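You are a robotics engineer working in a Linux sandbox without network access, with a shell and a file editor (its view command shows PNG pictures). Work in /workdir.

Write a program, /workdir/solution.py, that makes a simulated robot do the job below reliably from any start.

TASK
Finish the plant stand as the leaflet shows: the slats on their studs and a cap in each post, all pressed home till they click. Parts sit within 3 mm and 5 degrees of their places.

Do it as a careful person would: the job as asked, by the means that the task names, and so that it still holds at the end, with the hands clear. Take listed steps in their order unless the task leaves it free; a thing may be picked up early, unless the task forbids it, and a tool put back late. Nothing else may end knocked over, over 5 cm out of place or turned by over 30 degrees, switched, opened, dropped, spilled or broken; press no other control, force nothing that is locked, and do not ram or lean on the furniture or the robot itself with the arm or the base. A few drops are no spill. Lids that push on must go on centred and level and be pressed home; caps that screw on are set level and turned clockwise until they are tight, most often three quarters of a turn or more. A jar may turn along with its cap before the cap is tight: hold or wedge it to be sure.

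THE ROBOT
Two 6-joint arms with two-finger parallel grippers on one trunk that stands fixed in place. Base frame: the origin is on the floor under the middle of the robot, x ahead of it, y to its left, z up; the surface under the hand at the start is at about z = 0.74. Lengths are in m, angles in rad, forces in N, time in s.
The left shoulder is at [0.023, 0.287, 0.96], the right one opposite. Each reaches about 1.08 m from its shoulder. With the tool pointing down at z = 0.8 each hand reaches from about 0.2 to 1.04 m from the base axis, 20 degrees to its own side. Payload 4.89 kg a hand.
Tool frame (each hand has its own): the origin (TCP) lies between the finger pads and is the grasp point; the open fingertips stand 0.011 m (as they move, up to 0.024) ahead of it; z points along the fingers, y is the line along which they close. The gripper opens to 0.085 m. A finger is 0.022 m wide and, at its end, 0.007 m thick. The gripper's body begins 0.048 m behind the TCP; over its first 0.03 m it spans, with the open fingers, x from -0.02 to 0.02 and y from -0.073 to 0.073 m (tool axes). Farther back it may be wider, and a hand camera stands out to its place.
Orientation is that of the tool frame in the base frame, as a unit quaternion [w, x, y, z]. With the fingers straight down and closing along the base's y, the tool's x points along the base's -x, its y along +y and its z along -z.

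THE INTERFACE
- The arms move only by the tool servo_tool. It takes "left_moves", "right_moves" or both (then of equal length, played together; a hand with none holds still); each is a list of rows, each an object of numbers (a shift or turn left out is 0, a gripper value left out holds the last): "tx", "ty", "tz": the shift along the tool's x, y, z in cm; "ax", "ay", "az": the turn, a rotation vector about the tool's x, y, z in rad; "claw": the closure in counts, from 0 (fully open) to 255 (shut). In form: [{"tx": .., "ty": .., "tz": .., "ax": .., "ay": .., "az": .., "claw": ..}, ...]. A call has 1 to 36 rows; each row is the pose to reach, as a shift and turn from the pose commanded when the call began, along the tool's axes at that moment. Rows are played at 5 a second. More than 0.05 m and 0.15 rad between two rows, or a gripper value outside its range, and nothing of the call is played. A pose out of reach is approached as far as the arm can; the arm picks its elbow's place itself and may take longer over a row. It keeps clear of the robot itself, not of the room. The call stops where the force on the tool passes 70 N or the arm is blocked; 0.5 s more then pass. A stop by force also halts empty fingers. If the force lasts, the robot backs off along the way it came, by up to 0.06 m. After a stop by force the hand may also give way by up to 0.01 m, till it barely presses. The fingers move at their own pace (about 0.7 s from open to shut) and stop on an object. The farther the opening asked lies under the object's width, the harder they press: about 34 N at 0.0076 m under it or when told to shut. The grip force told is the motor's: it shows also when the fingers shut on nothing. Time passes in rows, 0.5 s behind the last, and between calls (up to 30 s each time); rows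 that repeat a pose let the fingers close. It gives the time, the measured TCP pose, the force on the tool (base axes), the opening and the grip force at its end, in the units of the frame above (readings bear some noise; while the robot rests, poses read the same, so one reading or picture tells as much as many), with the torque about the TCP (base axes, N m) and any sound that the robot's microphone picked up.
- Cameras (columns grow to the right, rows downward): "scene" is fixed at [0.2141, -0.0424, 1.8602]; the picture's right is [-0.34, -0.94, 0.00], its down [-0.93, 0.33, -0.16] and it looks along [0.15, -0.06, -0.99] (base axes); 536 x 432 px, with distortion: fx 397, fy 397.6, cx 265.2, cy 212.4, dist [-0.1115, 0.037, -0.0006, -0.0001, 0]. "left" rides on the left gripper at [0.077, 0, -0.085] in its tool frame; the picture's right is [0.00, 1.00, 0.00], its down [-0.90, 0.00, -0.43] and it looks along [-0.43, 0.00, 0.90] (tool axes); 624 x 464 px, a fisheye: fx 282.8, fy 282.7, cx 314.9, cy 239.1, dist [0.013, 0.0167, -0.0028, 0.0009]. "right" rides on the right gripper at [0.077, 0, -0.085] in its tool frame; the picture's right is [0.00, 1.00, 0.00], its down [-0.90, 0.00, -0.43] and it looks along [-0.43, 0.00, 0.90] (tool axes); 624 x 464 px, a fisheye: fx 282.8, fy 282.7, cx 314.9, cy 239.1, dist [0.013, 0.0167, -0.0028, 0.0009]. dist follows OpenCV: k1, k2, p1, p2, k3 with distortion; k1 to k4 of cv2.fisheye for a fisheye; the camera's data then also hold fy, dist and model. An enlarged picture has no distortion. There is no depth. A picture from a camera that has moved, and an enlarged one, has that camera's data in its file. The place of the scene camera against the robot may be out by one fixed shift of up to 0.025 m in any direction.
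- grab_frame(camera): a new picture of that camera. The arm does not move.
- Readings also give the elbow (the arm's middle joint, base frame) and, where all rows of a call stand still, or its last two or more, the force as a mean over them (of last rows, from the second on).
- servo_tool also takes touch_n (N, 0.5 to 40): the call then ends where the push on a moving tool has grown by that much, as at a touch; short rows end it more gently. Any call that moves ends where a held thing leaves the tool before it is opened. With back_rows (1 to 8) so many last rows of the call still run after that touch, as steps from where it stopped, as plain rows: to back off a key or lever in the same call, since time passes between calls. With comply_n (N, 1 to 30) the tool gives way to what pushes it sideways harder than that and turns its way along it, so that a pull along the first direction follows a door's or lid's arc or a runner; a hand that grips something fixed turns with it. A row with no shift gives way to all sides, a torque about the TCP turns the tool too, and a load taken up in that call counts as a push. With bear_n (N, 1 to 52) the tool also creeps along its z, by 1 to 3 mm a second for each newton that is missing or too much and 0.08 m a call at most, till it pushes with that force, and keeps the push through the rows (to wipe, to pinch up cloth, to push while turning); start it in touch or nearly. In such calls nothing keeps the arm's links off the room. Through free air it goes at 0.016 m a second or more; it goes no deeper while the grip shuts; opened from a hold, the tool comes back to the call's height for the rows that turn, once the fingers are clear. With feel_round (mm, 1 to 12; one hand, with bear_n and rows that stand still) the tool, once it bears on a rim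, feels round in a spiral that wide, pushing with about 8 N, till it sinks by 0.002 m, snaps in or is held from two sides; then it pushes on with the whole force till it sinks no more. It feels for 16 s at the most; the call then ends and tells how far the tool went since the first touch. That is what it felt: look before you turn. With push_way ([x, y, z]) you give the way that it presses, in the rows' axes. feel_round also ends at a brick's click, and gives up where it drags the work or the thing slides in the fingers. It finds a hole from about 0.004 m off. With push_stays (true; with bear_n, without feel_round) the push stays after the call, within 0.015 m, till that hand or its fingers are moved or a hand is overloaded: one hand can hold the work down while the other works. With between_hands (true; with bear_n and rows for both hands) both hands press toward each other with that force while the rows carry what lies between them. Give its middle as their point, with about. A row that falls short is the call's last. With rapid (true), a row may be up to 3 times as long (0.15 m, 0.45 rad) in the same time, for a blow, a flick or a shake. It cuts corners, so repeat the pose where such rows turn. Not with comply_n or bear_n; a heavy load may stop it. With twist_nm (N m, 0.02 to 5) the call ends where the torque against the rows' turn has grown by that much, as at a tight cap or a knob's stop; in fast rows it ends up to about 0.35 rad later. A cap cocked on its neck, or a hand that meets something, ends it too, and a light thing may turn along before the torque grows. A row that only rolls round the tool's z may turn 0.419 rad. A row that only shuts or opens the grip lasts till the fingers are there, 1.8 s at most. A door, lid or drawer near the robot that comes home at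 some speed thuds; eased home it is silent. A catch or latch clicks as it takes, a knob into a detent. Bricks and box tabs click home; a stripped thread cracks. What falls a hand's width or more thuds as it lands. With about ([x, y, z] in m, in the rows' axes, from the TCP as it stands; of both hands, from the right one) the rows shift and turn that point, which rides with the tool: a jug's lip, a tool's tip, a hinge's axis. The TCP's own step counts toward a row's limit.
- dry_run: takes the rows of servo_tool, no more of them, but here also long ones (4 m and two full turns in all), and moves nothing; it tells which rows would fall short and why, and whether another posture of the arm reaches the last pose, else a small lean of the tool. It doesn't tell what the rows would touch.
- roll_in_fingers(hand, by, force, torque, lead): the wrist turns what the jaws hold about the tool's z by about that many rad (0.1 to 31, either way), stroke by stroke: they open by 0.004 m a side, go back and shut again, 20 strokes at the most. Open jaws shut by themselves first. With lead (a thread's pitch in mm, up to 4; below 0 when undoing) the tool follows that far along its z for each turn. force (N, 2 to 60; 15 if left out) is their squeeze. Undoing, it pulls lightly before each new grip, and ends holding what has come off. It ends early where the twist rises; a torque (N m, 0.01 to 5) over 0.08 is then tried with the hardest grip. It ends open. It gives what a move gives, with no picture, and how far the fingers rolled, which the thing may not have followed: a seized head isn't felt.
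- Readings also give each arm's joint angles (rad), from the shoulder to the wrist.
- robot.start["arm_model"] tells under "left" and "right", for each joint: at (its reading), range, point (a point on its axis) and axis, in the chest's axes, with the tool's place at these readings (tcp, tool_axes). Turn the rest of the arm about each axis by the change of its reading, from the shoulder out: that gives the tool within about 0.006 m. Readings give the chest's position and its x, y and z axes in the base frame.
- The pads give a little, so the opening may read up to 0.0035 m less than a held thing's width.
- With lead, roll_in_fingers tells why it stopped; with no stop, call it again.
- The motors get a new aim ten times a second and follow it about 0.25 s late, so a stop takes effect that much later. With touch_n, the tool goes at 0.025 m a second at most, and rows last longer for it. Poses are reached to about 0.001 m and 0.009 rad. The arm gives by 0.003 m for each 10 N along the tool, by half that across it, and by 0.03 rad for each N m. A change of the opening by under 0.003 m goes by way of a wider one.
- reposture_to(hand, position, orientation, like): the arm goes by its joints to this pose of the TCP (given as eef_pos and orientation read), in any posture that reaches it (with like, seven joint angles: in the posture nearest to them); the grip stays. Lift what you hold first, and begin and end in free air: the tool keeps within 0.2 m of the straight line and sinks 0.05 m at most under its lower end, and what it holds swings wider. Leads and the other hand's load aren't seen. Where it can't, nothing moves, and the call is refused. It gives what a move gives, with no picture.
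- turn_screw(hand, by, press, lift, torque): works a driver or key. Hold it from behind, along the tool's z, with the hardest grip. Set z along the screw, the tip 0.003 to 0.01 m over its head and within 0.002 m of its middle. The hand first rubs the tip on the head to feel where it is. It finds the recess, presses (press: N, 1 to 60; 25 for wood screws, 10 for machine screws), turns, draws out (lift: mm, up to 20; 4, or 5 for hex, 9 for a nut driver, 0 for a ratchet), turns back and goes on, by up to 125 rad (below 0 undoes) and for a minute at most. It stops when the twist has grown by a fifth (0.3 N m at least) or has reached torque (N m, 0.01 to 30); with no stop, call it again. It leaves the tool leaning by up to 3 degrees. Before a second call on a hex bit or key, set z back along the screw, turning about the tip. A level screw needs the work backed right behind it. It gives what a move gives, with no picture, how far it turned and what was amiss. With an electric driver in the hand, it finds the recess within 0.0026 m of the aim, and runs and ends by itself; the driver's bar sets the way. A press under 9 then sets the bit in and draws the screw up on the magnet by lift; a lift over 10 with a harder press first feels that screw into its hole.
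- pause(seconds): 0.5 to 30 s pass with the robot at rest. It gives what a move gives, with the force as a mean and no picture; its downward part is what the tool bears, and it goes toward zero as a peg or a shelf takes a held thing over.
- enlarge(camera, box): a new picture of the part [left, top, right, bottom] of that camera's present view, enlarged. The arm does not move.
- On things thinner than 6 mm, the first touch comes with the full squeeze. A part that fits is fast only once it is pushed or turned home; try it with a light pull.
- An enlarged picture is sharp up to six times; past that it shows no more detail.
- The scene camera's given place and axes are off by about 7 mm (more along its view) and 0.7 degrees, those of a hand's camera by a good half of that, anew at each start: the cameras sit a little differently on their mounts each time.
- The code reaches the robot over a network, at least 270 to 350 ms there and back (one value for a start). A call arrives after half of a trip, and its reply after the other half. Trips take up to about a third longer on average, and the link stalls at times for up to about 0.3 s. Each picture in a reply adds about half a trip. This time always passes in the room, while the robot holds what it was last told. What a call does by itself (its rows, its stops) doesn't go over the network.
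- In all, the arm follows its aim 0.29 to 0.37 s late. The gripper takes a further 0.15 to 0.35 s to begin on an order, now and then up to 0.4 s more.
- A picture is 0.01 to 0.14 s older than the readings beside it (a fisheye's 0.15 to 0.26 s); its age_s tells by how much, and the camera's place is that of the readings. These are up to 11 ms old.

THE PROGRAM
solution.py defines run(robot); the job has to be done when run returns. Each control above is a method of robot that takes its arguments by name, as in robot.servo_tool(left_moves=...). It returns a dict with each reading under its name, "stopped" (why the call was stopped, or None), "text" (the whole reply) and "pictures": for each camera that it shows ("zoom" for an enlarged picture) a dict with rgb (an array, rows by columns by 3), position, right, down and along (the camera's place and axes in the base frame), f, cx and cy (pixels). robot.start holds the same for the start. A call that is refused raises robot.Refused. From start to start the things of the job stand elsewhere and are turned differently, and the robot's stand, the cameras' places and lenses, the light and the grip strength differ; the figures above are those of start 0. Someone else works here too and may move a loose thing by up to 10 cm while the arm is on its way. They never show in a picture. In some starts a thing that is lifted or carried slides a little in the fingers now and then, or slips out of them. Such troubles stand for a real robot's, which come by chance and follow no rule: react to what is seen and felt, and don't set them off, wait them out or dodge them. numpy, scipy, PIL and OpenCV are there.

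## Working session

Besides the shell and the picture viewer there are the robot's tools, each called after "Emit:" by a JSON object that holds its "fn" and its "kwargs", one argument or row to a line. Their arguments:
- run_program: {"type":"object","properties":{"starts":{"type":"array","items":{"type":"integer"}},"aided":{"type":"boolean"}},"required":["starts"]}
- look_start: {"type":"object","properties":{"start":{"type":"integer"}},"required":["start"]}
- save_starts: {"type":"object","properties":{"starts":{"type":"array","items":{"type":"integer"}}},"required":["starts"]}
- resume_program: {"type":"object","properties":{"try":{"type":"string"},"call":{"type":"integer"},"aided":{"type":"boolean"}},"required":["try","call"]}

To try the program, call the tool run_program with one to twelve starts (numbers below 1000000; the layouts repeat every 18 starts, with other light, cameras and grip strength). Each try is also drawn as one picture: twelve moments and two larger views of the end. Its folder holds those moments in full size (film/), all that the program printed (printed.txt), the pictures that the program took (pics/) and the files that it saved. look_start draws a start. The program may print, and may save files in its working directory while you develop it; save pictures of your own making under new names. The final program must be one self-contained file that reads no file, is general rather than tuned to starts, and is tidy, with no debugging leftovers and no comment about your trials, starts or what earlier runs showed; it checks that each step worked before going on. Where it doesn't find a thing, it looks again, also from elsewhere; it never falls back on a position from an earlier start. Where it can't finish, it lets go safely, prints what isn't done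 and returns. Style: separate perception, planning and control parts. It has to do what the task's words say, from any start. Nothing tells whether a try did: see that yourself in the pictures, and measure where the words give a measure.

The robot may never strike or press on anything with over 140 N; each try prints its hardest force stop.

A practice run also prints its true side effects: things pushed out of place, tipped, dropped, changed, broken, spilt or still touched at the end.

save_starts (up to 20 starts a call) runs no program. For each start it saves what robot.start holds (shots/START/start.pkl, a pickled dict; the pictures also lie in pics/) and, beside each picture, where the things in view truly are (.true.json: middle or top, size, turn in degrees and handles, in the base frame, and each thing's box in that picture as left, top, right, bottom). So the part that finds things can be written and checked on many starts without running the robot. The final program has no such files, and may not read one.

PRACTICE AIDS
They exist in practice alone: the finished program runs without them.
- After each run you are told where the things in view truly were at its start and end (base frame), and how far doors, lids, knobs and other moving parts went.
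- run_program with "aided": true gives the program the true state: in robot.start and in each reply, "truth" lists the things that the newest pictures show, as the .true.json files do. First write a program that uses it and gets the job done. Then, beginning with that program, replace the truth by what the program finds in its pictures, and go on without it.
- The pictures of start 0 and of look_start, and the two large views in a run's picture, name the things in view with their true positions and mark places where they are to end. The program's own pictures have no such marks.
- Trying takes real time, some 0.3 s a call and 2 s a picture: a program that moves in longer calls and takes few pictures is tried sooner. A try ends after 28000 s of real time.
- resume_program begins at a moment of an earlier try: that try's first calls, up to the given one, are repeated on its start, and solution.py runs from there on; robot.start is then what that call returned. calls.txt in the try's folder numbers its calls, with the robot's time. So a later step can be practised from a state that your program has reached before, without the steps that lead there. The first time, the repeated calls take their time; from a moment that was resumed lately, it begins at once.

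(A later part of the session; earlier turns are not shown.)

```bash
cd /workdir; cat src/p5.py
```

```text
# =====================================================================================================
# The job
# =====================================================================================================

ATTEMPTS = 12
ROOMS = (0.014, 0.007, 0.002)
PUSH_IN = 16.0
PRESSES = (20.0, 30.0, 40.0)
SEARCH_STEPS = [(0, 0), (0, 0), (1.5, 0), (-1.5, 0), (0, 1.5), (0, -1.5), (3, 0), (-3, 0)]


def ring(centre, radius):
    return centre + radius * np.array([X, Y, -X, -Y])


class Job:
    def __init__(self, robot):
        self.link = Link(robot)
        self.hands = {side: Hand(self.link, side) for side in ("left", "right")}
        self.scene, self.active = None, self.hands["left"]
        self.fallen, self.not_found, self.stand_in_doubt, self.pops = [], set(), False, 0

    # ----- Getting about

    def other(self, hand):
        return self.hands["left" if hand.side == "right" else "right"]

    def planner(self, hand, without=None, beside=None):
        """A planner for one hand, with the other one parked or else at the pose `beside`."""
        arm = self.other(hand).arm
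        obstacles = self.scene.obstacles(without) + arm.shape(arm.parking if beside is None else beside)
        return Planner(hand.side, hand.arm, self.scene, obstacles)

    def park(self, hand):
        if distance(hand.pose, hand.arm.parking) > 0.02:
            self.go(hand, hand.arm.parking)

    def go(self, hand, goal, opening=None):
        planner = self.planner(hand, beside=self.other(hand).pose)
        paths = (planner.route(hand.pose, goal, hand.gear(opening), bool(hand.load), room) for room in ROOMS)
        path = next(filter(None, paths), None)
        if path is None:
            raise Setback(f"there is no free way for the {hand.side} hand")
        self.active = hand
        hand.follow(path, opening)

    def travel(self, hand, goal, opening=None):
        self.park(self.other(hand))
        self.go(hand, goal, opening)

    # ----- Looking

    def look(self, target, reach, radius=None, earlier=(), hand=None, vary_roll=False):
        """Take a picture of the target from a new place, with this hand or the one that suits best."""
        options = []
        for one in [hand] if hand else self.hands.values():
            opening = None if one.load else FULL_OPENING
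            places = self.planner(one).viewpoints(target, reach, one.gear(opening), one.pose, earlier, vary_roll)
            options += [(cost + 0.25 * (one is not self.active), one, pose, opening) for cost, pose in places]
        for _, one, pose, opening in sorted(options, key=lambda option: option[0])[:12]:
            if self.planner(one).route(one.pose, pose, one.gear(opening)):
                self.travel(one, pose, opening)
                return one.picture(None if radius is None else ring(target, radius))
        raise Setback("there is no place to look from")

    def look_around(self, target, reach, count=2, hand=None):
        views = []
        for _ in range(count):
            views.append(self.look(target, reach, earlier=views, hand=hand))
        return views

    def find_stand(self):
        """Find the stand in the first pictures, or else in more pictures from high above the bench."""
        views = [View(self.link.robot.start["pictures"]["scene"])] + [hand.first_view for hand in self.hands.values()]
        for x, y in (0.45, 0.3), (0.65, 0.3), (0.45, 0.45), (None, None):
            stand, score = find_stand(views)
            if score > 0.45:
                self.scene = Scene(stand)
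                return
            if x:
                for hand, way in zip(self.hands.values(), (1, -1)):
                    hand.move(shift(x, way * y, 1.15) @ FINGERS_DOWN, step=0.04)
                views = [hand.picture() for hand in self.hands.values()]
                views.append(View(self.link.call("grab_frame", camera="scene")["pictures"]["scene"]))
        raise Setback("the stand is not to be seen")

    def find_stand_again(self, hand):
        """Find the stand near where it was, with one hand's camera; gives the views."""
        scene = self.scene
        views = self.look_around(transform(scene.stand, 0.1 * Z), 0.36, hand=hand)
        for half, cell, yaws in (0.15, 0.005, np.arange(-45, 46, 3)), (0.015, 0.002, np.arange(-3, 3.1, 0.5)):
            stand, score = search_stand(views, scene.stand, half, cell, np.radians(yaws))
            if score < 0.35:
                raise Setback("the stand is not to be seen")
            scene.stand = stand
        return views

    def confirm_stand(self, hand, view, trusted):
        """Correct the stand's pose by a picture or, failing that, by enlargements of the posts in it."""
        scene = self.scene
        if relocate_stand(scene, [view], trusted):
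            return
        tops = transform(scene.stand, POST_TOPS[scene.open_posts()])
        tops = tops[view.contains(view.project(tops), border=15) & ~view.blind.crossed_by(view.origin, tops)]
        if not relocate_stand(scene, [view] + [hand.picture(ring(top, 0.03)) for top in tops], trusted):
            self.stand_in_doubt = True
            raise Setback("the stand's posts are not where they were")

    def settle_doubt(self):
        """Find the stand anew, and any part that has got into a seat by itself."""
        scene = self.scene
        views = self.find_stand_again(self.active)
        for post in scene.open_posts()[:3]:
            views += self.look_around(transform(scene.stand, POST_TOPS[post]), 0.2)
        relocate_stand(scene, views[2:])
        for seat in scene.empty_seats(CAP):
            seat.filled = has_dropped_in(scene, seat, views)
        self.stand_in_doubt = False

    def calibrate(self, hand):
        """Measure how the hand's camera sits on its mount, by the stand's posts; gives the views."""
        scene = self.scene
        for _ in range(3):
            views = self.find_stand_again(hand)
            near = math.copysign(0.085, transform(inverse(scene.stand), hand.arm.shoulder)[1])
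            for y, reach in (near, 0.2), (near, 0.28), (near, 0.2), (-near, 0.24), (0, 0.2):
                views.append(self.look(transform(scene.stand, (0, y, 0.125)), reach, 0.14, views, hand, vary_roll=True))
            for stray in 0.025, 0.006:
                found = [sight_posts(view, scene.stand, scene.open_posts(), stray=stray) for view in views]
                if sum(map(bool, found)) < 6:
                    break
                scene.stand, hand.mount_error, typical = calibrate(sum(found, []), scene.stand)
                for view in views:
                    view.pose = nudged(view.reported, hand.mount_error)
            else:
                if typical < 0.3:
                    return views
        raise Setback(f"the {hand.side} camera's pictures do not agree")

    def get_bearings(self):
        self.find_stand()
        scene, views = self.scene, []
        for hand in self.hands.values():
            views += self.calibrate(hand)
        scene.board = scene.stand
        for x, y in (-0.08, -0.33), (-0.17, 0), (-0.08, 0.33):
            views += self.look_around(transform(scene.board, (x, y, 0)), 0.32)
        scene.board = find_board(views, scene.stand)
        scene.bench_limits, scene.leaflet = find_bench_limits(views, scene.board), find_leaflet(views, scene)
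        update_parts(scene, views, scene.board[:3, 3], 0.3, 0.6)

    def search_near(self, kind, place, thorough):
        """Look for parts around a place; tells whether one more of this kind is known afterwards."""
        scene = self.scene

        def known():
            return sum(part.agreement > 0 for part in scene.loose_parts(kind)) - len(scene.empty_seats(kind))

        before, target = known(), np.array([*place[:2], scene.board[2, 3] + 0.04])
        views = self.look_around(target, 0.3, count=4 if thorough else 2)
        update_parts(scene, views, target, 0.25, 0.25)
        for seat in scene.empty_seats(kind) if thorough else ():
            seat.filled = known() <= before and has_dropped_in(scene, seat, views)
        if thorough and known() <= before:
            doubtful = [part for part in scene.parts if part.agreement == 0]
            scene.parts = [part for part in scene.parts if part.agreement > 0]
            find_fallen(scene, kind, views, target)
            for part in doubtful:
                admit(scene, part)
        return known() > before or any(part.agreement == part.failures == 0 for part in scene.loose_parts(kind))

    def search(self, kind):
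        """Go over the whole work place for a part, first briefly and then from all sides."""
        places = [(x, y, 0) for x, way in ((-0.12, 1), (0.06, -1)) for y in way * np.array([0.42, 0.14, -0.14, -0.42])]
        for thorough, place in itertools.product((False, True), places):
            with contextlib.suppress(Setback):
                if self.search_near(kind, transform(self.scene.board, place), thorough):
                    return
        self.not_found.add(kind)

    def inspect(self, part):
        """Measure a part and what lies around it from close by; tells whether it was where it was thought."""
        scene, target, views = self.scene, part.boxes().centres.mean(0), []
        reach, radius = (0.24, 0.15) if part.kind is SLAT else (0.19, 0.11)
        for count in range(1, 5):
            views.append(self.look(target, reach, radius, views))
            if count > 1 and measure_part(scene, part, views).agreement > CONVINCING:
                break
        part.agreement = 0
        update_parts(scene, views, target, 0.2, 0.2)
        return part.agreement > 0 and np.linalg.norm(part.pose[:3, 3] - target) < 0.03

    # ----- Handling a part

    def pick(self, hand, plan):
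        part, grasp, scene = plan.part, plan.grasp, self.scene
        self.travel(hand, approach_to(part.pose @ grasp.tool), plan.opening)
        view = hand.picture(None if part.kind is SLAT else ring(part.pose[:3, 3], 0.035))
        fit = fit_part(part.kind, part.pose, [view], [0.003, 0.003, 0.0001, 0.001, 0.001, 0.03],
                       scene.surroundings(part.kind, part), spans=(0.002, 0.0012, 0.0012), axes=np.eye(3))
        if fit.edges >= FEWEST_EDGES:
            if fit.agreement < 0.35 or distance(fit.pose, part.pose) > 0.004:
                raise Setback(f"the {part.kind.name} is no longer where it was")
            part.pose = fit.pose
        tool = part.pose @ grasp.tool
        hand.settle(approach_to(tool), 0.001)
        if hand.feel(tool, step=0.004) > 0.0025:
            raise Setback(f"the fingers met something on their way to the {part.kind.name}")
        hand.set_opening(0)
        off = difference(tool, hand.pose)
        hand.load = Load(part, grasp.tool @ shift(off[0], 0, off[2]) @ turn(Y, off[4]), grasp.width)
        if hand.holds() and not (part.kind is SLAT and self.is_held_elsewhere(hand)):
            scene.parts.remove(part)
            if hand.feel(plan.way_out @ hand.pose, force=8, step=0.005) < 0.005:
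                return
            hand.feel(tool)
            scene.add(part)
        hand.load = None
        hand.set_opening(plan.opening)
        raise Setback(f"the {part.kind.name} was not gripped as planned or does not come free")

    def is_held_elsewhere(self, hand):
        """Whether a picture shows the fingers at another place along the slat than the one planned."""
        planned = hand.pose @ inverse(hand.load.grip)
        fit = measure_held(SLAT, planned, hand.pose, hand.picture(), hand.opening)
        return fit.ring_agreement > PLAUSIBLE and distance(fit.pose, planned) > 0.015

    def shove(self, part, plan):
        """Push a part along with the shut fingertips, too gently to shift the stand."""
        hand = self.hands[plan.side]
        self.travel(hand, approach_to(plan.start), opening=0)
        hand.set_opening(0)
        hand.settle(approach_to(plan.start), 0.001)
        if hand.feel(plan.start, step=0.004) > 0.0025:
            raise Setback(f"the fingers met something behind the {part.kind.name}")
        short = hand.feel(shift(*plan.travel) @ plan.start, force=3.5, step=0.004)
        part.pose = shift(*plan.travel - (short + RUN_UP) * unit(plan.travel)) @ part.pose
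        hand.move(shift(*-0.004 * unit(plan.travel)) @ hand.pose)
        hand.move(approach_to(hand.pose), step=0.008)

    def put_down(self, hand, goal):
        load = hand.load
        self.travel(hand, shift(z=LIFT) @ goal @ load.grip)
        hand.settle(shift(z=LIFT) @ goal @ load.grip, 0.001)
        hand.feel(shift(z=-0.002) @ goal @ load.grip, force=3, step=0.002)
        self.release(hand)

    def release(self, hand):
        load = hand.load
        load.part.pose = hand.pose @ inverse(load.grip)
        self.scene.add(load.part)
        hand.let_go(3 * RELEASE)
        hand.move(backed(hand.pose, LIFT), step=0.005)

    def aim(self, hand, seat, goal):
        """Hold the part over its seat and measure both in one picture; gives the part's pose at home."""
        scene, load = self.scene, hand.load

        def home():
            return min(seat.kind.alike(scene.stand @ seat.place), key=lambda pose: turn_between(pose, goal))

        for _ in range(4):
            overhead = entry_and_overhead(seat.kind, home(), load.grip, scene.stand)[1]
            self.travel(hand, overhead)
            both = load.boxes().at(hand.pose).grown(0.006) + seat.kind.shape.at(home()).grown(0.008)
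            view = hand.picture(None if seat.kind is SLAT else both.corners().reshape(-1, 3))
            fit = measure_held(seat.kind, hand.pose @ inverse(load.grip), hand.pose, view, hand.opening)
            if fit.agreement > 0.45:
                load.grip = inverse(fit.pose) @ hand.pose
            self.confirm_stand(hand, view, trusted=0.0025 if seat.kind is SLAT else 0.012)
            if distance(entry_and_overhead(seat.kind, home(), load.grip, scene.stand)[1], overhead) < 0.012:
                return home()
        raise Setback(f"the seat of {seat.name} cannot be made out")

    def insert(self, hand, seat, goal):
        """Lower the held part onto its studs or push it into its post, and let go."""
        load, kind = hand.load, seat.kind
        for step in SEARCH_STEPS:
            goal = self.aim(hand, seat, goal)
            above = self.planner(hand).way_in(kind, shift(z=0.003) @ goal, load.grip, load.width, True, math.inf)
            if above is None or abs(load.grip[0, 3]) > 0.055:
                raise Setback(f"the {kind.name} cannot be set in as it is held")
            aimed = shift(*hand.pose[:3, :2] @ step / 1000 * (1, 1, 0)) @ goal
            entry = entry_and_overhead(kind, aimed, load.grip, self.scene.stand)[0]
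            hand.move(shift(z=0.006) @ entry, step=0.01)
            hand.settle(shift(z=0.003) @ entry, 0.0007 if kind is SLAT else 0.0004)
            snaps, tool = self.link.count("snap"), shift(z=kind.let_go_at) @ aimed @ load.grip
            short = hand.feel(tool, step=0.002)
            if kind is CAP and short < 0.007 and self.link.count("snap") == snaps:
                hand.feel(shift(z=-short - 0.006) @ hand.pose, force=PUSH_IN, step=0.0015)
                short = hand.pose[2, 3] - tool[2, 3]
            seat.clicked = self.link.count("snap") > snaps
            if seat.clicked or short < 0.5 * (kind.engagement - kind.let_go_at):
                hand.let_go(RELEASE)
                seat.filled = True
                hand.move(shift(z=0.016) @ backed(hand.pose, 0.008), step=0.005)
                return
            overlong = short + kind.let_go_at - kind.engagement
            if 0.0015 < overlong < 0.008:
                load.grip = inverse(goal) @ shift(z=overlong) @ goal @ load.grip
            hand.move(shift(z=max(0.005, 0.005 - overlong)) @ hand.pose, step=0.004)
        raise Setback(f"{seat.name} does not go in")

    def press(self, seat):
        """Press a part home with the shut fingertips, harder until it has clicked, and check its height by touch."""
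        top = transform(self.scene.stand @ seat.place, seat.kind.top * Z)
        for hand in self.active, self.other(self.active):
            pose = self.planner(hand).pressing(top, hand.pose)
            if pose is not None:
                break
        else:
            raise Setback(f"{seat.name} cannot be reached to press it")
        self.travel(hand, shift(z=0.02) @ pose, opening=0)
        hand.set_opening(0)
        hand.settle(shift(z=0.02) @ pose, 0.001)
        snaps = self.link.count("snap")
        height = 0.003 + hand.feel(shift(z=0.003) @ pose, step=0.004)
        for force in PRESSES if height < seat.kind.engagement - 0.003 else ():
            hand.feel(shift(z=pose[2, 3] - hand.pose[2, 3] - 0.008 - force / 2000) @ hand.pose, force, step=0.002)
            height = hand.pose[2, 3] - pose[2, 3]
            seat.clicked |= self.link.count("snap") > snaps
            if seat.clicked or height < -0.004:
                break
        hand.move(shift(z=0.02) @ pose, step=0.008)
        if abs(height) > 0.003:
            seat.filled = seat.clicked = False
            self.fallen.append((seat.kind, top))
            raise Setback(f"{seat.name} stands {1000 * height:.0f} mm off its height")
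        seat.pressed = True

    # ----- After a setback

    def recover(self):
        """Get the hand off whatever it is near, and empty."""
        hand = self.active
        for _ in range(3):
            if hand.load and not hand.holds():
                self.fallen.append((hand.load.part.kind, hand.pose[:3, 3]))
                hand.load = None
            try:
                if self.planner(hand).gap(hand.pose, hand.gear()) < 0.012:
                    hand.move(shift(z=0.008) @ backed(hand.pose, 0.025), step=0.006)
                if hand.load:
                    self.set_aside(hand)
                return
            except Setback as setback:
                print(setback)
        if hand.load:
            hand.feel(shift(z=min(self.scene.supports()) - hand.pose[2, 3]) @ hand.pose, force=3)
            self.release(hand)

    def set_aside(self, hand):
        load, planner = hand.load, self.planner(hand)
        tilts = [tilt for tilt, _, _ in ways_to_lay(load.part.kind)]
        for tilt in (tilt for tilt in tilts if lean(tilt @ load.grip) < STEEPEST_LEAN):
            for goal in itertools.chain(*free_places(self.scene, load.part, tilt, hand.pose)):
                above = planner.way_in(load.part.kind, goal, load.grip, load.width, False)
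                if above is not None and planner.route(hand.pose, above, hand.gear()):
                    return self.put_down(hand, goal)
        raise Setback(f"there is no place to lay the {load.part.kind.name} down")

    def find_what_fell(self):
        """Look for each part that has fallen, which is then the first to be taken up."""
        while self.fallen:
            kind, place = self.fallen.pop()
            known = list(self.scene.parts)
            if not self.search_near(kind, place, thorough=True):
                self.search(kind)
            for part in self.scene.parts:
                part.failures -= part not in known

    # ----- The steps of the leaflet

    def advance(self, seat):
        """Bring one part a move nearer to the seat."""
        scene = self.scene
        if not scene.loose_parts(seat.kind) and seat.kind not in self.not_found:
            self.search(seat.kind)
        for part in [] if seat.filled else parts_for(scene, seat)[:1]:
            part.failures += 1
            if not self.inspect(part):
                return
            planners = [self.planner(hand, without=part) for hand in self.hands.values()]
            plan = plan_transfer(planners, part, seat)
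            if plan is None:
                shove = plan_shove(planners, part)
                if shove is None:
                    raise Setback(f"there is no way to take that {part.kind.name}")
                return self.shove(part, shove)
            hand = self.hands[plan.side]
            self.pick(hand, plan)
            if plan.seat:
                self.insert(hand, seat, plan.goal)
            else:
                self.put_down(hand, plan.goal)
                part.failures = -1

    def next_seat(self):
        """The first seat that is not done. Once a part has been heard to pop loose, all are pressed again."""
        if self.link.count("pop") > self.pops:
            self.pops = self.link.count("pop")
            for seat in self.scene.seats:
                seat.pressed = False
        return next((seat for seat in self.scene.seats
                     if not seat.pressed and seat.attempts < ATTEMPTS + 3 * seat.filled), None)

    def finish(self):
        self.get_bearings()
        while seat := self.next_seat():
            seat.attempts += 1
            try:
                if self.stand_in_doubt:
                    self.settle_doubt()
                self.find_what_fell()
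                if seat.filled:
                    self.press(seat)
                else:
                    self.advance(seat)
            except Setback as setback:
                print(f"{seat.name}: {setback}")
                self.recover()

    def withdraw(self):
        for hand in self.active, self.other(self.active):
            try:
                self.park(hand)
            except Setback as setback:
                print(setback)

    def report(self):
        seats = self.scene.seats if self.scene else leaflet_seats()
        faults = {"Not mounted": [seat for seat in seats if not seat.filled],
                  "Mounted, but not pressed home": [seat for seat in seats if seat.filled and not seat.pressed],
                  "Pressed, but not heard to click": [seat for seat in seats if seat.pressed and not seat.clicked]}
        lines = [f"{fault}: {', '.join(seat.name for seat in which)}" for fault, which in faults.items() if which]
        print("\n".join(lines) or "All slats and caps have clicked home.")


def run(robot):
    job = Job(robot)
    try:
        job.finish()
    except Setback as setback:
        print(f"The job stops: {setback}")
    if job.scene:
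        job.withdraw()
    job.report()
```

```bash
cd /workdir; cp -r src /tmp/src_v5; cat dev/hook.py; cat dev/x_stress.py; cat dev/lib.py; ls dev; ls runs/017_start6 | head -30; cat runs/017_start6/printed.txt | cut -c1-200 | head -80
```

```text
# ===== development hook (not part of the final program)
import pickle as _pickle, time as _time, traceback as _tb
np.set_printoptions(precision=1, suppress=True, linewidth=200)
_LIMIT = 9999
_LOG = []
_REC = []
_T0 = _time.time()
def _say(*a):
    _LOG.append(' '.join(str(x) for x in a))
def _pack(r):
    r = dict(r)
    if r.get('pictures'):
        r['pictures'] = {k: {**v, 'rgb': None} for k, v in r['pictures'].items()}
    return r
_TRUTH = {'things': []}
_call = Link.call
class _Enough(Exception): pass
def _c(self, name, **a):
    if len(_REC) >= _LIMIT: raise _Enough()
    try:
        r = _call(self, name, **a)
    except Setback as e:
        _REC.append((name, a, str(e))); raise
    _REC.append((name, a, _pack(r)))
    if r.get('truth'): _TRUTH['things'] = r['truth']
    ex = [l for l in r['text'].splitlines() if not l.startswith(('clock', 'left_', 'right_', 'chest', 'truth')) and 'as much as was asked' not in l and 'joints allow' not in l]
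    if name == 'servo_tool' and ex: _say('      #%d' % len(_REC), r['clock'], ex)
    return r
Link.call = _c
def _err(name, pose, off=0.0):
    c = transform(pose, (0, 0, off)); T = [t for t in _TRUTH['things'] if name in t['name']]
    if not T: return ''
    t = min(T, key=lambda t: np.linalg.norm(t['centre'] - c))
    return 'err%s yaw%.0f/%.0f tilt%.0f/%.0f' % ((c - t['centre']) * 1000, np.degrees(np.arctan2(pose[1, 0], pose[0, 0])), t['yaw'], np.degrees(angle_between(pose[:3, 2], Z)), t['tilt'])
def _perr(kind, pose): return _err(kind.name, pose, -0.0065 if kind is CAP else 0)
def _wrap(owner, name, after):
    f = owner[name] if isinstance(owner, dict) else getattr(owner, name)
    def g(*a, **k):
        t = _time.time(); r = f(*a, **k); m = after(r, *a, **k)
        if m is not None: _say('#%d %s' % (len(_REC), name), m, '(%.0fs)' % (_time.time() - t) if _time.time() - t > 3 and isinstance(owner, dict) else '')
        return r
    if isinstance(owner, dict): owner[name] = g
    else: setattr(owner, name, g)
_G = globals()
_wrap(_G, 'find_stand', lambda r, *a: '%.2f %s' % (r[1], r[0][:2, 3] * 1000))
_wrap(_G, 'calibrate', lambda r, s, st: 'n%d mount%s typ%.2f z%.1f %s' % (len(s), r[1] * 1000, r[2], r[0][2, 3] * 1000, _err('frame', r[0], .0735)))
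_wrap(_G, 'find_board', lambda r, v, st: difference(st, r)[[0, 1, 5]] * 1000)
def _fit(kind, r): return 'ag%.2f/%.2f n%d %s z%.1f tilt%.0f %s' % (r.agreement, r.ring_agreement, r.edges, r.pose[:2, 3] * 1000, r.pose[2, 3] * 1000, np.degrees(angle_between(r.pose[:3, 2], Z)), _perr(kind, r.pose) if r.edges else '')
_wrap(_G, 'measure_part', lambda r, sc, part, V: '   %s %s %s' % (part.kind.name, part.pose[:3, 3] * 1000, _fit(part.kind, r)))
_wrap(_G, 'admit', lambda r, sc, part: '%s %s ag%.2f %s %s' % (part.kind.name, part.pose[:3, 3] * 1000, part.agreement, part in sc.parts, _perr(part.kind, part.pose)))
_ff = find_fallen
_SNAPS = []
def find_fallen(scene, kind, views, centre):
    _SNAPS.append((len(_REC), kind.name, centre, scene.stand, scene.board, scene.bench_limits, [s.filled for s in scene.seats], [(p.kind.name, p.pose) for p in scene.parts], [v.pose for v in views], [v.cast for v in views]))
    n = len(scene.parts); t = _time.time(); _ff(scene, kind, views, centre)
    _say('#%d find_fallen %s %s +%d (%.0fs)' % (len(_REC), kind.name, centre * 1000, len(scene.parts) - n, _time.time() - t))
_wrap(_G, 'update_parts', lambda r, sc, *a: '%d slats %d caps' % (sum(p.kind is SLAT for p in sc.parts), sum(p.kind is CAP for p in sc.parts)))
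_wrap(_G, 'measure_held', lambda r, kind, exp, tool, view, w: 'ag%.2f/%.2f n%d d%s %s' % (r.agreement, r.ring_agreement, r.edges, np.r_[(r.pose - exp)[:3, 3] @ tool[:3, :3], rotation_vector(r.pose[:3, :3] @ exp[:3, :3].T) @ tool[:3, :3]] * 1000, _perr(kind, r.pose)))
_rs = relocate_stand
def relocate_stand(scene, views, trusted=0.012):
    b = scene.stand; n = _rs(scene, views, trusted)
    _say('#%d relocate %s moved%s %s' % (len(_REC), n, difference(b, scene.stand)[[0, 1, 5]] * 1000, _err('frame', scene.stand, .0735))); return n
_wrap(_G, 'has_dropped_in', lambda r, sc, seat, V: '%s %s' % (seat.name, r))
_wrap(_G, 'plan_transfer', lambda r, P, part, seat, stops=2: None if stops < 2 else '=== %s ' % seat.name + ('None' if r is None else '%s %s lean%.0f/%.0f open%.0f cost%.2f' % (r.side, 'seat' if r.seat else 'stage%s' % (r.goal[:2, 3] * 1000), np.degrees(lean(part.pose @ r.grasp.tool)), np.degrees(lean(r.goal @ r.grasp.tool)), r.opening * 1000, r.cost)))
_wrap(_G, 'plan_shove', lambda r, P, part: 'None' if r is None else '%s travel%s lean%.0f' % (r.side, r.travel * 1000, np.degrees(lean(r.start))))
_wrap(_G, 'find_leaflet', lambda r, V, sc: transform(inverse(sc.stand), r.centres[0]) * 1000)
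_wrap(Hand, 'feel', lambda r, h, goal, force=TOUCH, **k: '  F%g left%.1f off%s f%s' % (force, r * 1000, (h.pose - goal)[:3, 3] * 1000, np.array(h.link.readings[h.side + '_contact_force'])))
_wrap(Hand, 'settle', lambda r, h, goal, tol: '  off%s bias%s' % (difference(goal, h.pose) * 1000, h.bias * 1000) if tol < .0008 else None)
_wrap(Hand, 'set_opening', lambda r, h, w: '  %.1f -> %.1f f%s' % (w * 1000, h.opening * 1000, np.array(h.link.readings[h.side + '_contact_force'])) if w or h.opening > .002 else None)
_print = print
def print(*a):
    _say('!!', *a); _print('#%d' % len(_REC), *a)
_run = run
def run(robot):
    try:
        _run(robot)
    except _Enough:
        _print('cut at the call limit')
    except Exception:
        _say(_tb.format_exc()); _print(_tb.format_exc()[-1500:])
    finally:
        if type(robot).__name__ != 'Replay':
            with open('log.txt', 'w') as f: f.write('\n'.join(_LOG) + '\n')
            with open('snaps.pkl', 'wb') as f: _pickle.dump(_SNAPS, f)
            with open('rec.pkl', 'wb') as f: _pickle.dump((_pack(robot.start), _REC, _LOG), f)
        _print('calls', len(_REC))


# ----- dev only: provoke the rare cases
_gb, _aim = Job.get_bearings, Job.aim
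_S = {}
def _push(self, part, way, length):
    self.inspect(part)
    plans = list(filter(None, (self.planner(h, without=part).shove(part, way, length(part)) for h in self.hands.values())))
    _say('@@ TEST push', part.kind.name, part.pose[:3, 3] * 1000, way, length(part), len(plans))
    if plans:
        try:
            self.shove(part, min(plans, key=lambda p: p.cost))
        except Setback as e:
            _say('@@ setback', e); self.recover()
    return bool(plans)
def _get_bearings(self):
    _gb(self)
    sc = self.scene; rng = _S['rng'] = np.random.default_rng(int(self.link.robot.start['pictures']['scene']['rgb'].sum()))
    _S['drop'] = {'low slat %d' % rng.integers(1, 4), 'high slat %d' % rng.integers(1, 4), *('cap %d' % k for k in rng.choice(6, 2, replace=False) + 1)}
    loc = lambda p: transform(inverse(sc.stand), p.pose[:3, 3])
    if not _PUSH: return
    slat = min(sc.loose_parts(SLAT), key=lambda p: abs(loc(p)[1]))
    _push(self, slat, -np.sign(loc(slat)[1]) * sc.stand[:3, 1], lambda p: abs(loc(p)[1]) - 0.1825 - 0.015 - 0.001)
    for cap in sorted((p for p in sc.loose_parts(CAP) if abs(loc(p)[1]) < 0.19), key=lambda p: -loc(p)[0]):
        if _push(self, cap, sc.stand[:3, 0], lambda p: -0.108 - loc(p)[0]): break
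Job.get_bearings = _get_bearings
def _aim2(self, hand, seat, goal):
    if seat.name in _S['drop']:
        _S['drop'].discard(seat.name); rng = _S['rng']
        over = entry_and_overhead(seat.kind, goal, hand.load.grip, self.scene.stand)[1]
        off = np.array([*rng.uniform(-.03, .03, 2), rng.uniform(0, .02)])
        self.travel(hand, shift(*off) @ over)
        _say('@@ TEST drop', seat.name, off * 1000)
        hand._play([hand.pose] * 2, 0.06)
    return _aim(self, hand, seat, goal)
Job.aim = _aim2
_PUSH = True
import sys,glob,pickle,json,time,os
src=''.join(open(f).read() for f in sorted(glob.glob('/workdir/src/p?.py')))
open('/workdir/dev/_all.py','w').write(src)
sys.path.insert(0,'/workdir/dev')
from _all import *
np.set_printoptions(precision=4,suppress=True,linewidth=170)
def truth(s):
    th={}
    for k in (s%18,s%18+18):
      for c in ['scene','left','right']:
        for t in json.load(open(f'/workdir/shots/{k}/pics/000_{c}.true.json'))['things']: th[(t['name'],tuple(t['centre']))]=t
    return list(th.values())
def true_stand(s):
    fr=[t for t in truth(s) if t['name']=='stand frame'][0]
    return shift(*fr['centre'][:2],.75)@turn(Z,np.radians(fr['yaw']+90))
def q2R(q): return Rotation.from_quat([*q[1:],q[0]]).as_matrix()
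def draw_boxes(im,view,boxes,col=(0,0,255),k=1):
    for c in boxes.corners():
        for i in range(8):
            for b in (1,2,4):
                if not i&b:
                    u=view.project(c[i]+np.linspace(0,1,8)[:,None]*(c[i|b]-c[i]))
                    if (u>-999).all(): cv2.polylines(im,[np.round(((u+.5)*k-.5)*8).astype(np.int32)],False,col,1,cv2.LINE_AA,3)
def true_part(t):
    if 'slat' in t['name']:
        return Part(SLAT,shift(*t['centre'])@turn(Z,np.radians(t['yaw']+90)))
    return Part(CAP,shift(*t['centre'])@turn(Z,np.radians(t['yaw']))@turn(Y,np.radians(t['tilt']))@shift(z=.0065))
from PIL import Image
def load_pic(f):
    p=json.load(open(f[:-4]+'.json')); p['rgb']=np.array(Image.open(f).convert('RGB')); return p
def run_pics(run):
    return sorted(glob.glob(f'/workdir/runs/{run}/pics/*.png'),key=lambda f:int(os.path.basename(f).split('_')[0]))
def mkview(f,mount=np.zeros(6),cast=(0,0),opening=.085):
    p=load_pic(f); tool=View(p).reported@inverse(CAMERA_MOUNT)
    return View(p,mount,cast,blind_spots(opening).at(tool))
def show_maps(v,names):
    return np.hstack([v.rgb]+[np.dstack([(v.map(n)*255).astype(np.uint8)]*3) for n in names])
def load_rec(run):
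    """start, list of (name,args,reply) with pictures filled in"""
    start,R,L=pickle.load(open(f'/workdir/runs/{run}/rec.pkl','rb')); F=run_pics(run)
    for c,p in start['pictures'].items(): p['file']=[f for f in F[:3] if c in os.path.basename(f)][0]
    it=iter(F[3:])
    for n,a,r in R:
        if isinstance(r,dict) and r.get('pictures'):
            for p in r['pictures'].values(): p['file']=next(it)
    return start,R
def fill(p): return {**p,'rgb':np.array(Image.open(p['file']).convert('RGB'))}
class Data:
    def __init__(self,s,no='011'):
        self.s=s; run=f'{no}_start{s}'; self.start,self.R=load_rec(run)
        self.key,self.marks,self.stand,self.board,self.cal=pickle.load(open(f'/workdir/runs/{run}/cal.pkl','rb'))
        self.parts=[true_part(t) for t in truth(s) if 'slat' in t['name'] or 'cap' in t['name']]
    def views(self,a,b):
        V=[]
        for n,args,r in self.R[a:b]:
            if n in('grab_frame','enlarge') and args['camera']!='scene':
                p=fill(list(r['pictures'].values())[0]); m,c=self.cal[args['camera']]
                v=View(p,m,c,blind_spots(.085).at(View(p).reported@inverse(CAMERA_MOUNT))); v.side=args['camera']; v.truth=r.get('truth'); V.append(v)
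        return V
    def scene(self,survey=None):
        sc=Scene(self.stand); sc.board=self.board
        sc.bench_limits=np.array([[-.207,1],[-.473,1]]); return sc
    def looks(self):
        for (_,a,_),(k,b,i) in zip(self.marks,self.marks[1:]): yield self.parts[i],self.views(a,b)
STARTS=[2,5,9,11,17,21,24,26,33]
def crop(v,pt,half,k,f=None):
    u=v.project(pt); h=int(half/np.linalg.norm(v.origin-pt)*v.focal[0]); x0,y0=int(u[0])-h,int(u[1])-h
    s=k/(2*h); M=np.array([[s,0,-x0*s],[0,s,-y0*s]])
    im=cv2.warpAffine(v.rgb if f is None else f,M,(k,k),flags=cv2.INTER_CUBIC)
    return im,(lambda P:v.project(P)@M[:,:2].T+M[:,2])

def perr(kind,pose,parts):
    """error against the nearest true part: centre (mm), yaw or axis (deg)"""
    off=(0,0,-.0065 if kind is CAP else 0); P=[p for p in parts if p.kind is kind]
    t=min(P,key=lambda p:np.linalg.norm(transform(p.pose,off)-transform(pose,off)))
    d=(transform(pose,off)-transform(t.pose,off))*1000
    tilt=np.degrees(angle_between(pose[:3,2],Z)-angle_between(t.pose[:3,2],Z))
    yaw=min(np.degrees(turn_between(pose,a)) for a in kind.alike(t.pose)) if t.pose[2,2]>.99 else 0
    return t,d,tilt,yaw
_all.py
b1.py
b2.py
b3.py
b4.py
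b5.py
b6.py
b7.py
b8.py
b9.py
ba1.py
ba2.py
base.py
build.sh
c1.py
c2.py
c3.py
col.py
collect.py
dr.py
e1.py
e2.py
e3.py
e4.py
h2.py
h3.py
h4.py
h5.py
h6.py
h7.py
h8.py
held.py
hook.py
l.py
lf.py
lf2.py
lib.py
mem.py
mv.py
pl.py
pl2.py
pp.py
r1.py
replay.py
t1.py
t2.py
t3.py
t4.py
t5.py
t6.py
t7.py
t8.py
t9.py
tile.py
x_stress.py
calls.txt
film
film.png
log.txt
pics
printed.txt
rec.pkl
snaps.pkl
solution.py
#90 low slat 1: there is no way to take that slat
#103 low slat 1: the slat has left the fingers
#149 low slat 2: the slat is no longer where it was
#236 high slat 2: there is no way to take that slat
#254 high slat 2: the fingers met something on their way to the slat
#263 high slat 2: the fingers met something on their way to the slat
#269 high slat 2: there is no way to take that slat
#278 high slat 2: the fingers met something on their way to the slat
#284 high slat 2: there is no way to take that slat
#293 high slat 2: the fingers met something on their way to the slat
#299 high slat 2: there is no way to take that slat
#307 high slat 2: the fingers met something on their way to the slat
#313 high slat 2: there is no way to take that slat
#321 high slat 2: the fingers met something on their way to the slat
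#330 high slat 3: the fingers met something on their way to the slat
#336 high slat 3: there is no way to take that slat
#350 high slat 3: the slat has left the fingers
#378 high slat 3: there is no way to take that slat
#382 high slat 3: there is no way to take that slat
#386 high slat 3: there is no way to take that slat
#390 high slat 3: there is no way to take that slat
#394 high slat 3: there is no way to take that slat
#398 high slat 3: there is no way to take that slat
#402 high slat 3: there is no way to take that slat
#406 high slat 3: there is no way to take that slat
#417 cap 1: the cap has left the fingers
#434 cap 1: there is no way to take that cap
#439 cap 1: there is no way to take that cap
#553 cap 3: the cap has left the fingers
#603 cap 3: there is no place to look from
#615 cap 3: there is no place to look from
#677 cap 5: there is no place to look from
#684 cap 5: there is no way to take that cap
#684 cap 5: there is no place to look from
#689 cap 5: there is no way to take that cap
#689 cap 5: there is no place to look from
#694 cap 5: there is no way to take that cap
#694 cap 5: there is no place to look from
#699 cap 5: there is no way to take that cap
#699 cap 5: there is no place to look from
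#704 cap 5: there is no way to take that cap
#704 cap 5: there is no place to look from
#709 cap 5: there is no way to take that cap
#714 cap 6: there is no way to take that cap
#714 cap 6: there is no place to look from
#719 cap 6: there is no way to take that cap
#719 cap 6: there is no place to look from
#724 cap 6: there is no way to take that cap
#724 cap 6: there is no place to look from
#729 cap 6: there is no way to take that cap
#729 cap 6: there is no place to look from
#734 cap 6: there is no way to take that cap
#734 cap 6: there is no place to look from
#739 cap 6: there is no way to take that cap
#739 cap 6: there is no place to look from
#741 Not mounted: high slat 2, high slat 3, cap 5, cap 6
calls 741
```

```bash
cd /workdir; cat dev/pp.py; ls runs/017_start6/pics | sed -n 1,400p | tr '\n' ' ' | cut -c1-3000; echo; grep -n "picture\|grab\|enlarge" runs/017_start6/calls.txt | sed -n 1,3p; cat runs/017_start6/calls.txt | sed -n 225,256p | cut -c1-160
```

```text
from lib import *
# list the pictures of a run with call numbers and tool poses
run=sys.argv[1]; a,b=int(sys.argv[2]),int(sys.argv[3])
calls=[l.split() for l in open(f'/workdir/runs/{run}/calls.txt')]
pc=[int(c[0]) for c in calls if c[3] in('grab_frame','enlarge')]
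out=[]
for n,f in zip(pc,run_pics(run)[3:]):
    if a<=n<=b:
        t=View(load_pic(f)).reported@inverse(CAMERA_MOUNT); out.append(f)
        print(n,os.path.basename(f),t[:3,3].round(3),'z',t[:3,2].round(2),'y',t[:3,1].round(2))
if len(sys.argv)>4:
    k=int(sys.argv[4]); w=1860//k; ims=[Image.open(f) for f in out]; ims=[i.resize((w,w*i.height//i.width)) for i in ims]
    W=Image.new('RGB',(w*k,max(i.height for i in ims)*((len(ims)+k-1)//k)))
    for j,i in enumerate(ims): W.paste(i,((j%k)*w,(j//k)*max(i.height for i in ims)))
    W.save('/tmp/a.png')
000_left.json 000_left.png 000_right.json 000_right.png 000_scene.json 000_scene.png 004_left.json 004_left.png 006_left.json 006_left.png 009_zoom.json 009_zoom.png 013_zoom.json 013_zoom.png 017_zoom.json 017_zoom.png 020_zoom.json 020_zoom.png 024_zoom.json 024_zoom.png 030_right.json 030_right.png 034_right.json 034_right.png 040_zoom.json 040_zoom.png 043_zoom.json 043_zoom.png 045_zoom.json 045_zoom.png 050_zoom.json 050_zoom.png 055_zoom.json 055_zoom.png 057_right.json 057_right.png 060_right.json 060_right.png 062_right.json 062_right.png 065_right.json 065_right.png 070_left.json 070_left.png 074_left.json 074_left.png 077_zoom.json 077_zoom.png 079_zoom.json 079_zoom.png 093_zoom.json 093_zoom.png 099_zoom.json 099_zoom.png 112_zoom.json 112_zoom.png 118_zoom.json 118_zoom.png 121_zoom.json 121_zoom.png 123_zoom.json 123_zoom.png 125_left.json 125_left.png 130_left.json 130_left.png 138_right.json 138_right.png 141_right.json 141_right.png 143_right.json 143_right.png 147_right.json 147_right.png 149_zoom.json 149_zoom.png 153_zoom.json 153_zoom.png 155_right.json 155_right.png 158_right.json 158_right.png 163_right.json 163_right.png 180_zoom.json 180_zoom.png 183_zoom.json 183_zoom.png 185_left.json 185_left.png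 190_zoom.json 190_zoom.png 193_zoom.json 193_zoom.png 196_right.json 196_right.png 201_right.json 201_right.png 205_right.json 205_right.png 219_zoom.json 219_zoom.png 223_zoom.json 223_zoom.png 226_right.json 226_right.png 229_right.json 229_right.png 233_right.json 233_right.png 248_zoom.json 248_zoom.png 251_zoom.json 251_zoom.png 255_left.json 255_left.png 259_left.json 259_left.png 264_left.json 264_left.png 277_zoom.json 277_zoom.png 279_zoom.json 279_zoom.png 282_zoom.json 282_zoom.png 285_zoom.json 285_zoom.png 287_zoom.json 287_zoom.png 290_zoom.json 290_zoom.png 292_zoom.json 292_zoom.png 295_zoom.json 295_zoom.png 298_left.json 298_left.png 302_zoom.json 302_zoom.png 304_zoom.json 304_zoom.png 307_left.json 307_left.png 312_zoom.json 312_zoom.png 315_zoom.json 315_zoom.png 317_zoom.json 317_zoom.png 319_zoom.json 319_zoom.png 323_left.json 323_left.png 328_zoom.json 328_zoom.png 331_zoom.json 331_zoom.png 333_zoom.json 333_zoom.png 335_zoom.json 335_zoom.png 339_left.json 339_left.png 344_zoom.json 344_zoom.png 347_zoom.json 347_zoom.png 349_zoom.json 349_zoom.png 351_zoom.json 351_zoom.png 355_left.json 355_left.png 359_zoom.json 359_zoom.png 362_zoom.json 362_zoom.png 364_zoom.json 364_zoom.png 366_zoom.json 366_zoom.png 369_left.json 369_left.png 374_zoom.json 374_zoom.png 376_zoom.json 376_zoom.png 379_left.json 379_left.png 383_zoom.json 383_zoom.png 386_zoom.json 386_zoom.png 389_zoom.json 389_zoom.png 391_zoom.json 391_zoom.png 394_left.json 394_left.png 397_left.json 397_left.png 405_right.json 405_right.png 409_right.json 409_right.png 411_right.json 411_right.png 413_right.json 413_right.png 416_zoom.json 416_zoom.png 418_zoom.json 418_zoom.png 420_zoom.json 420_zoom.png 423_zoom.json 423_zoom.png 426_zoo

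3:3 7.3 s grab_frame
5:5 11.7 s grab_frame
7:7 16.9 s enlarge
225 610.4 s servo_tool
226 612.6 s servo_tool
227 614.2 s servo_tool
228 615.7 s servo_tool
229 617.1 s servo_tool
230 619.3 s servo_tool
231 622.0 s servo_tool
232 623.8 s servo_tool
233 627.5 s servo_tool
234 627.8 s enlarge
235 632.8 s servo_tool
236 633.1 s enlarge
237 641.8 s servo_tool
238 642.1 s enlarge
239 647.2 s servo_tool
240 651.5 s servo_tool
241 651.9 s enlarge
242 656.0 s servo_tool
243 656.4 s enlarge
244 662.2 s servo_tool
245 664.6 s servo_tool
246 665.0 s enlarge
247 674.3 s servo_tool
248 674.7 s enlarge
249 677.3 s servo_tool
250 677.7 s enlarge
251 684.6 s servo_tool
252 687.6 s servo_tool
253 687.9 s grab_frame
254 692.1 s servo_tool
255 694.5 s servo_tool
256 698.8 s servo_tool
```

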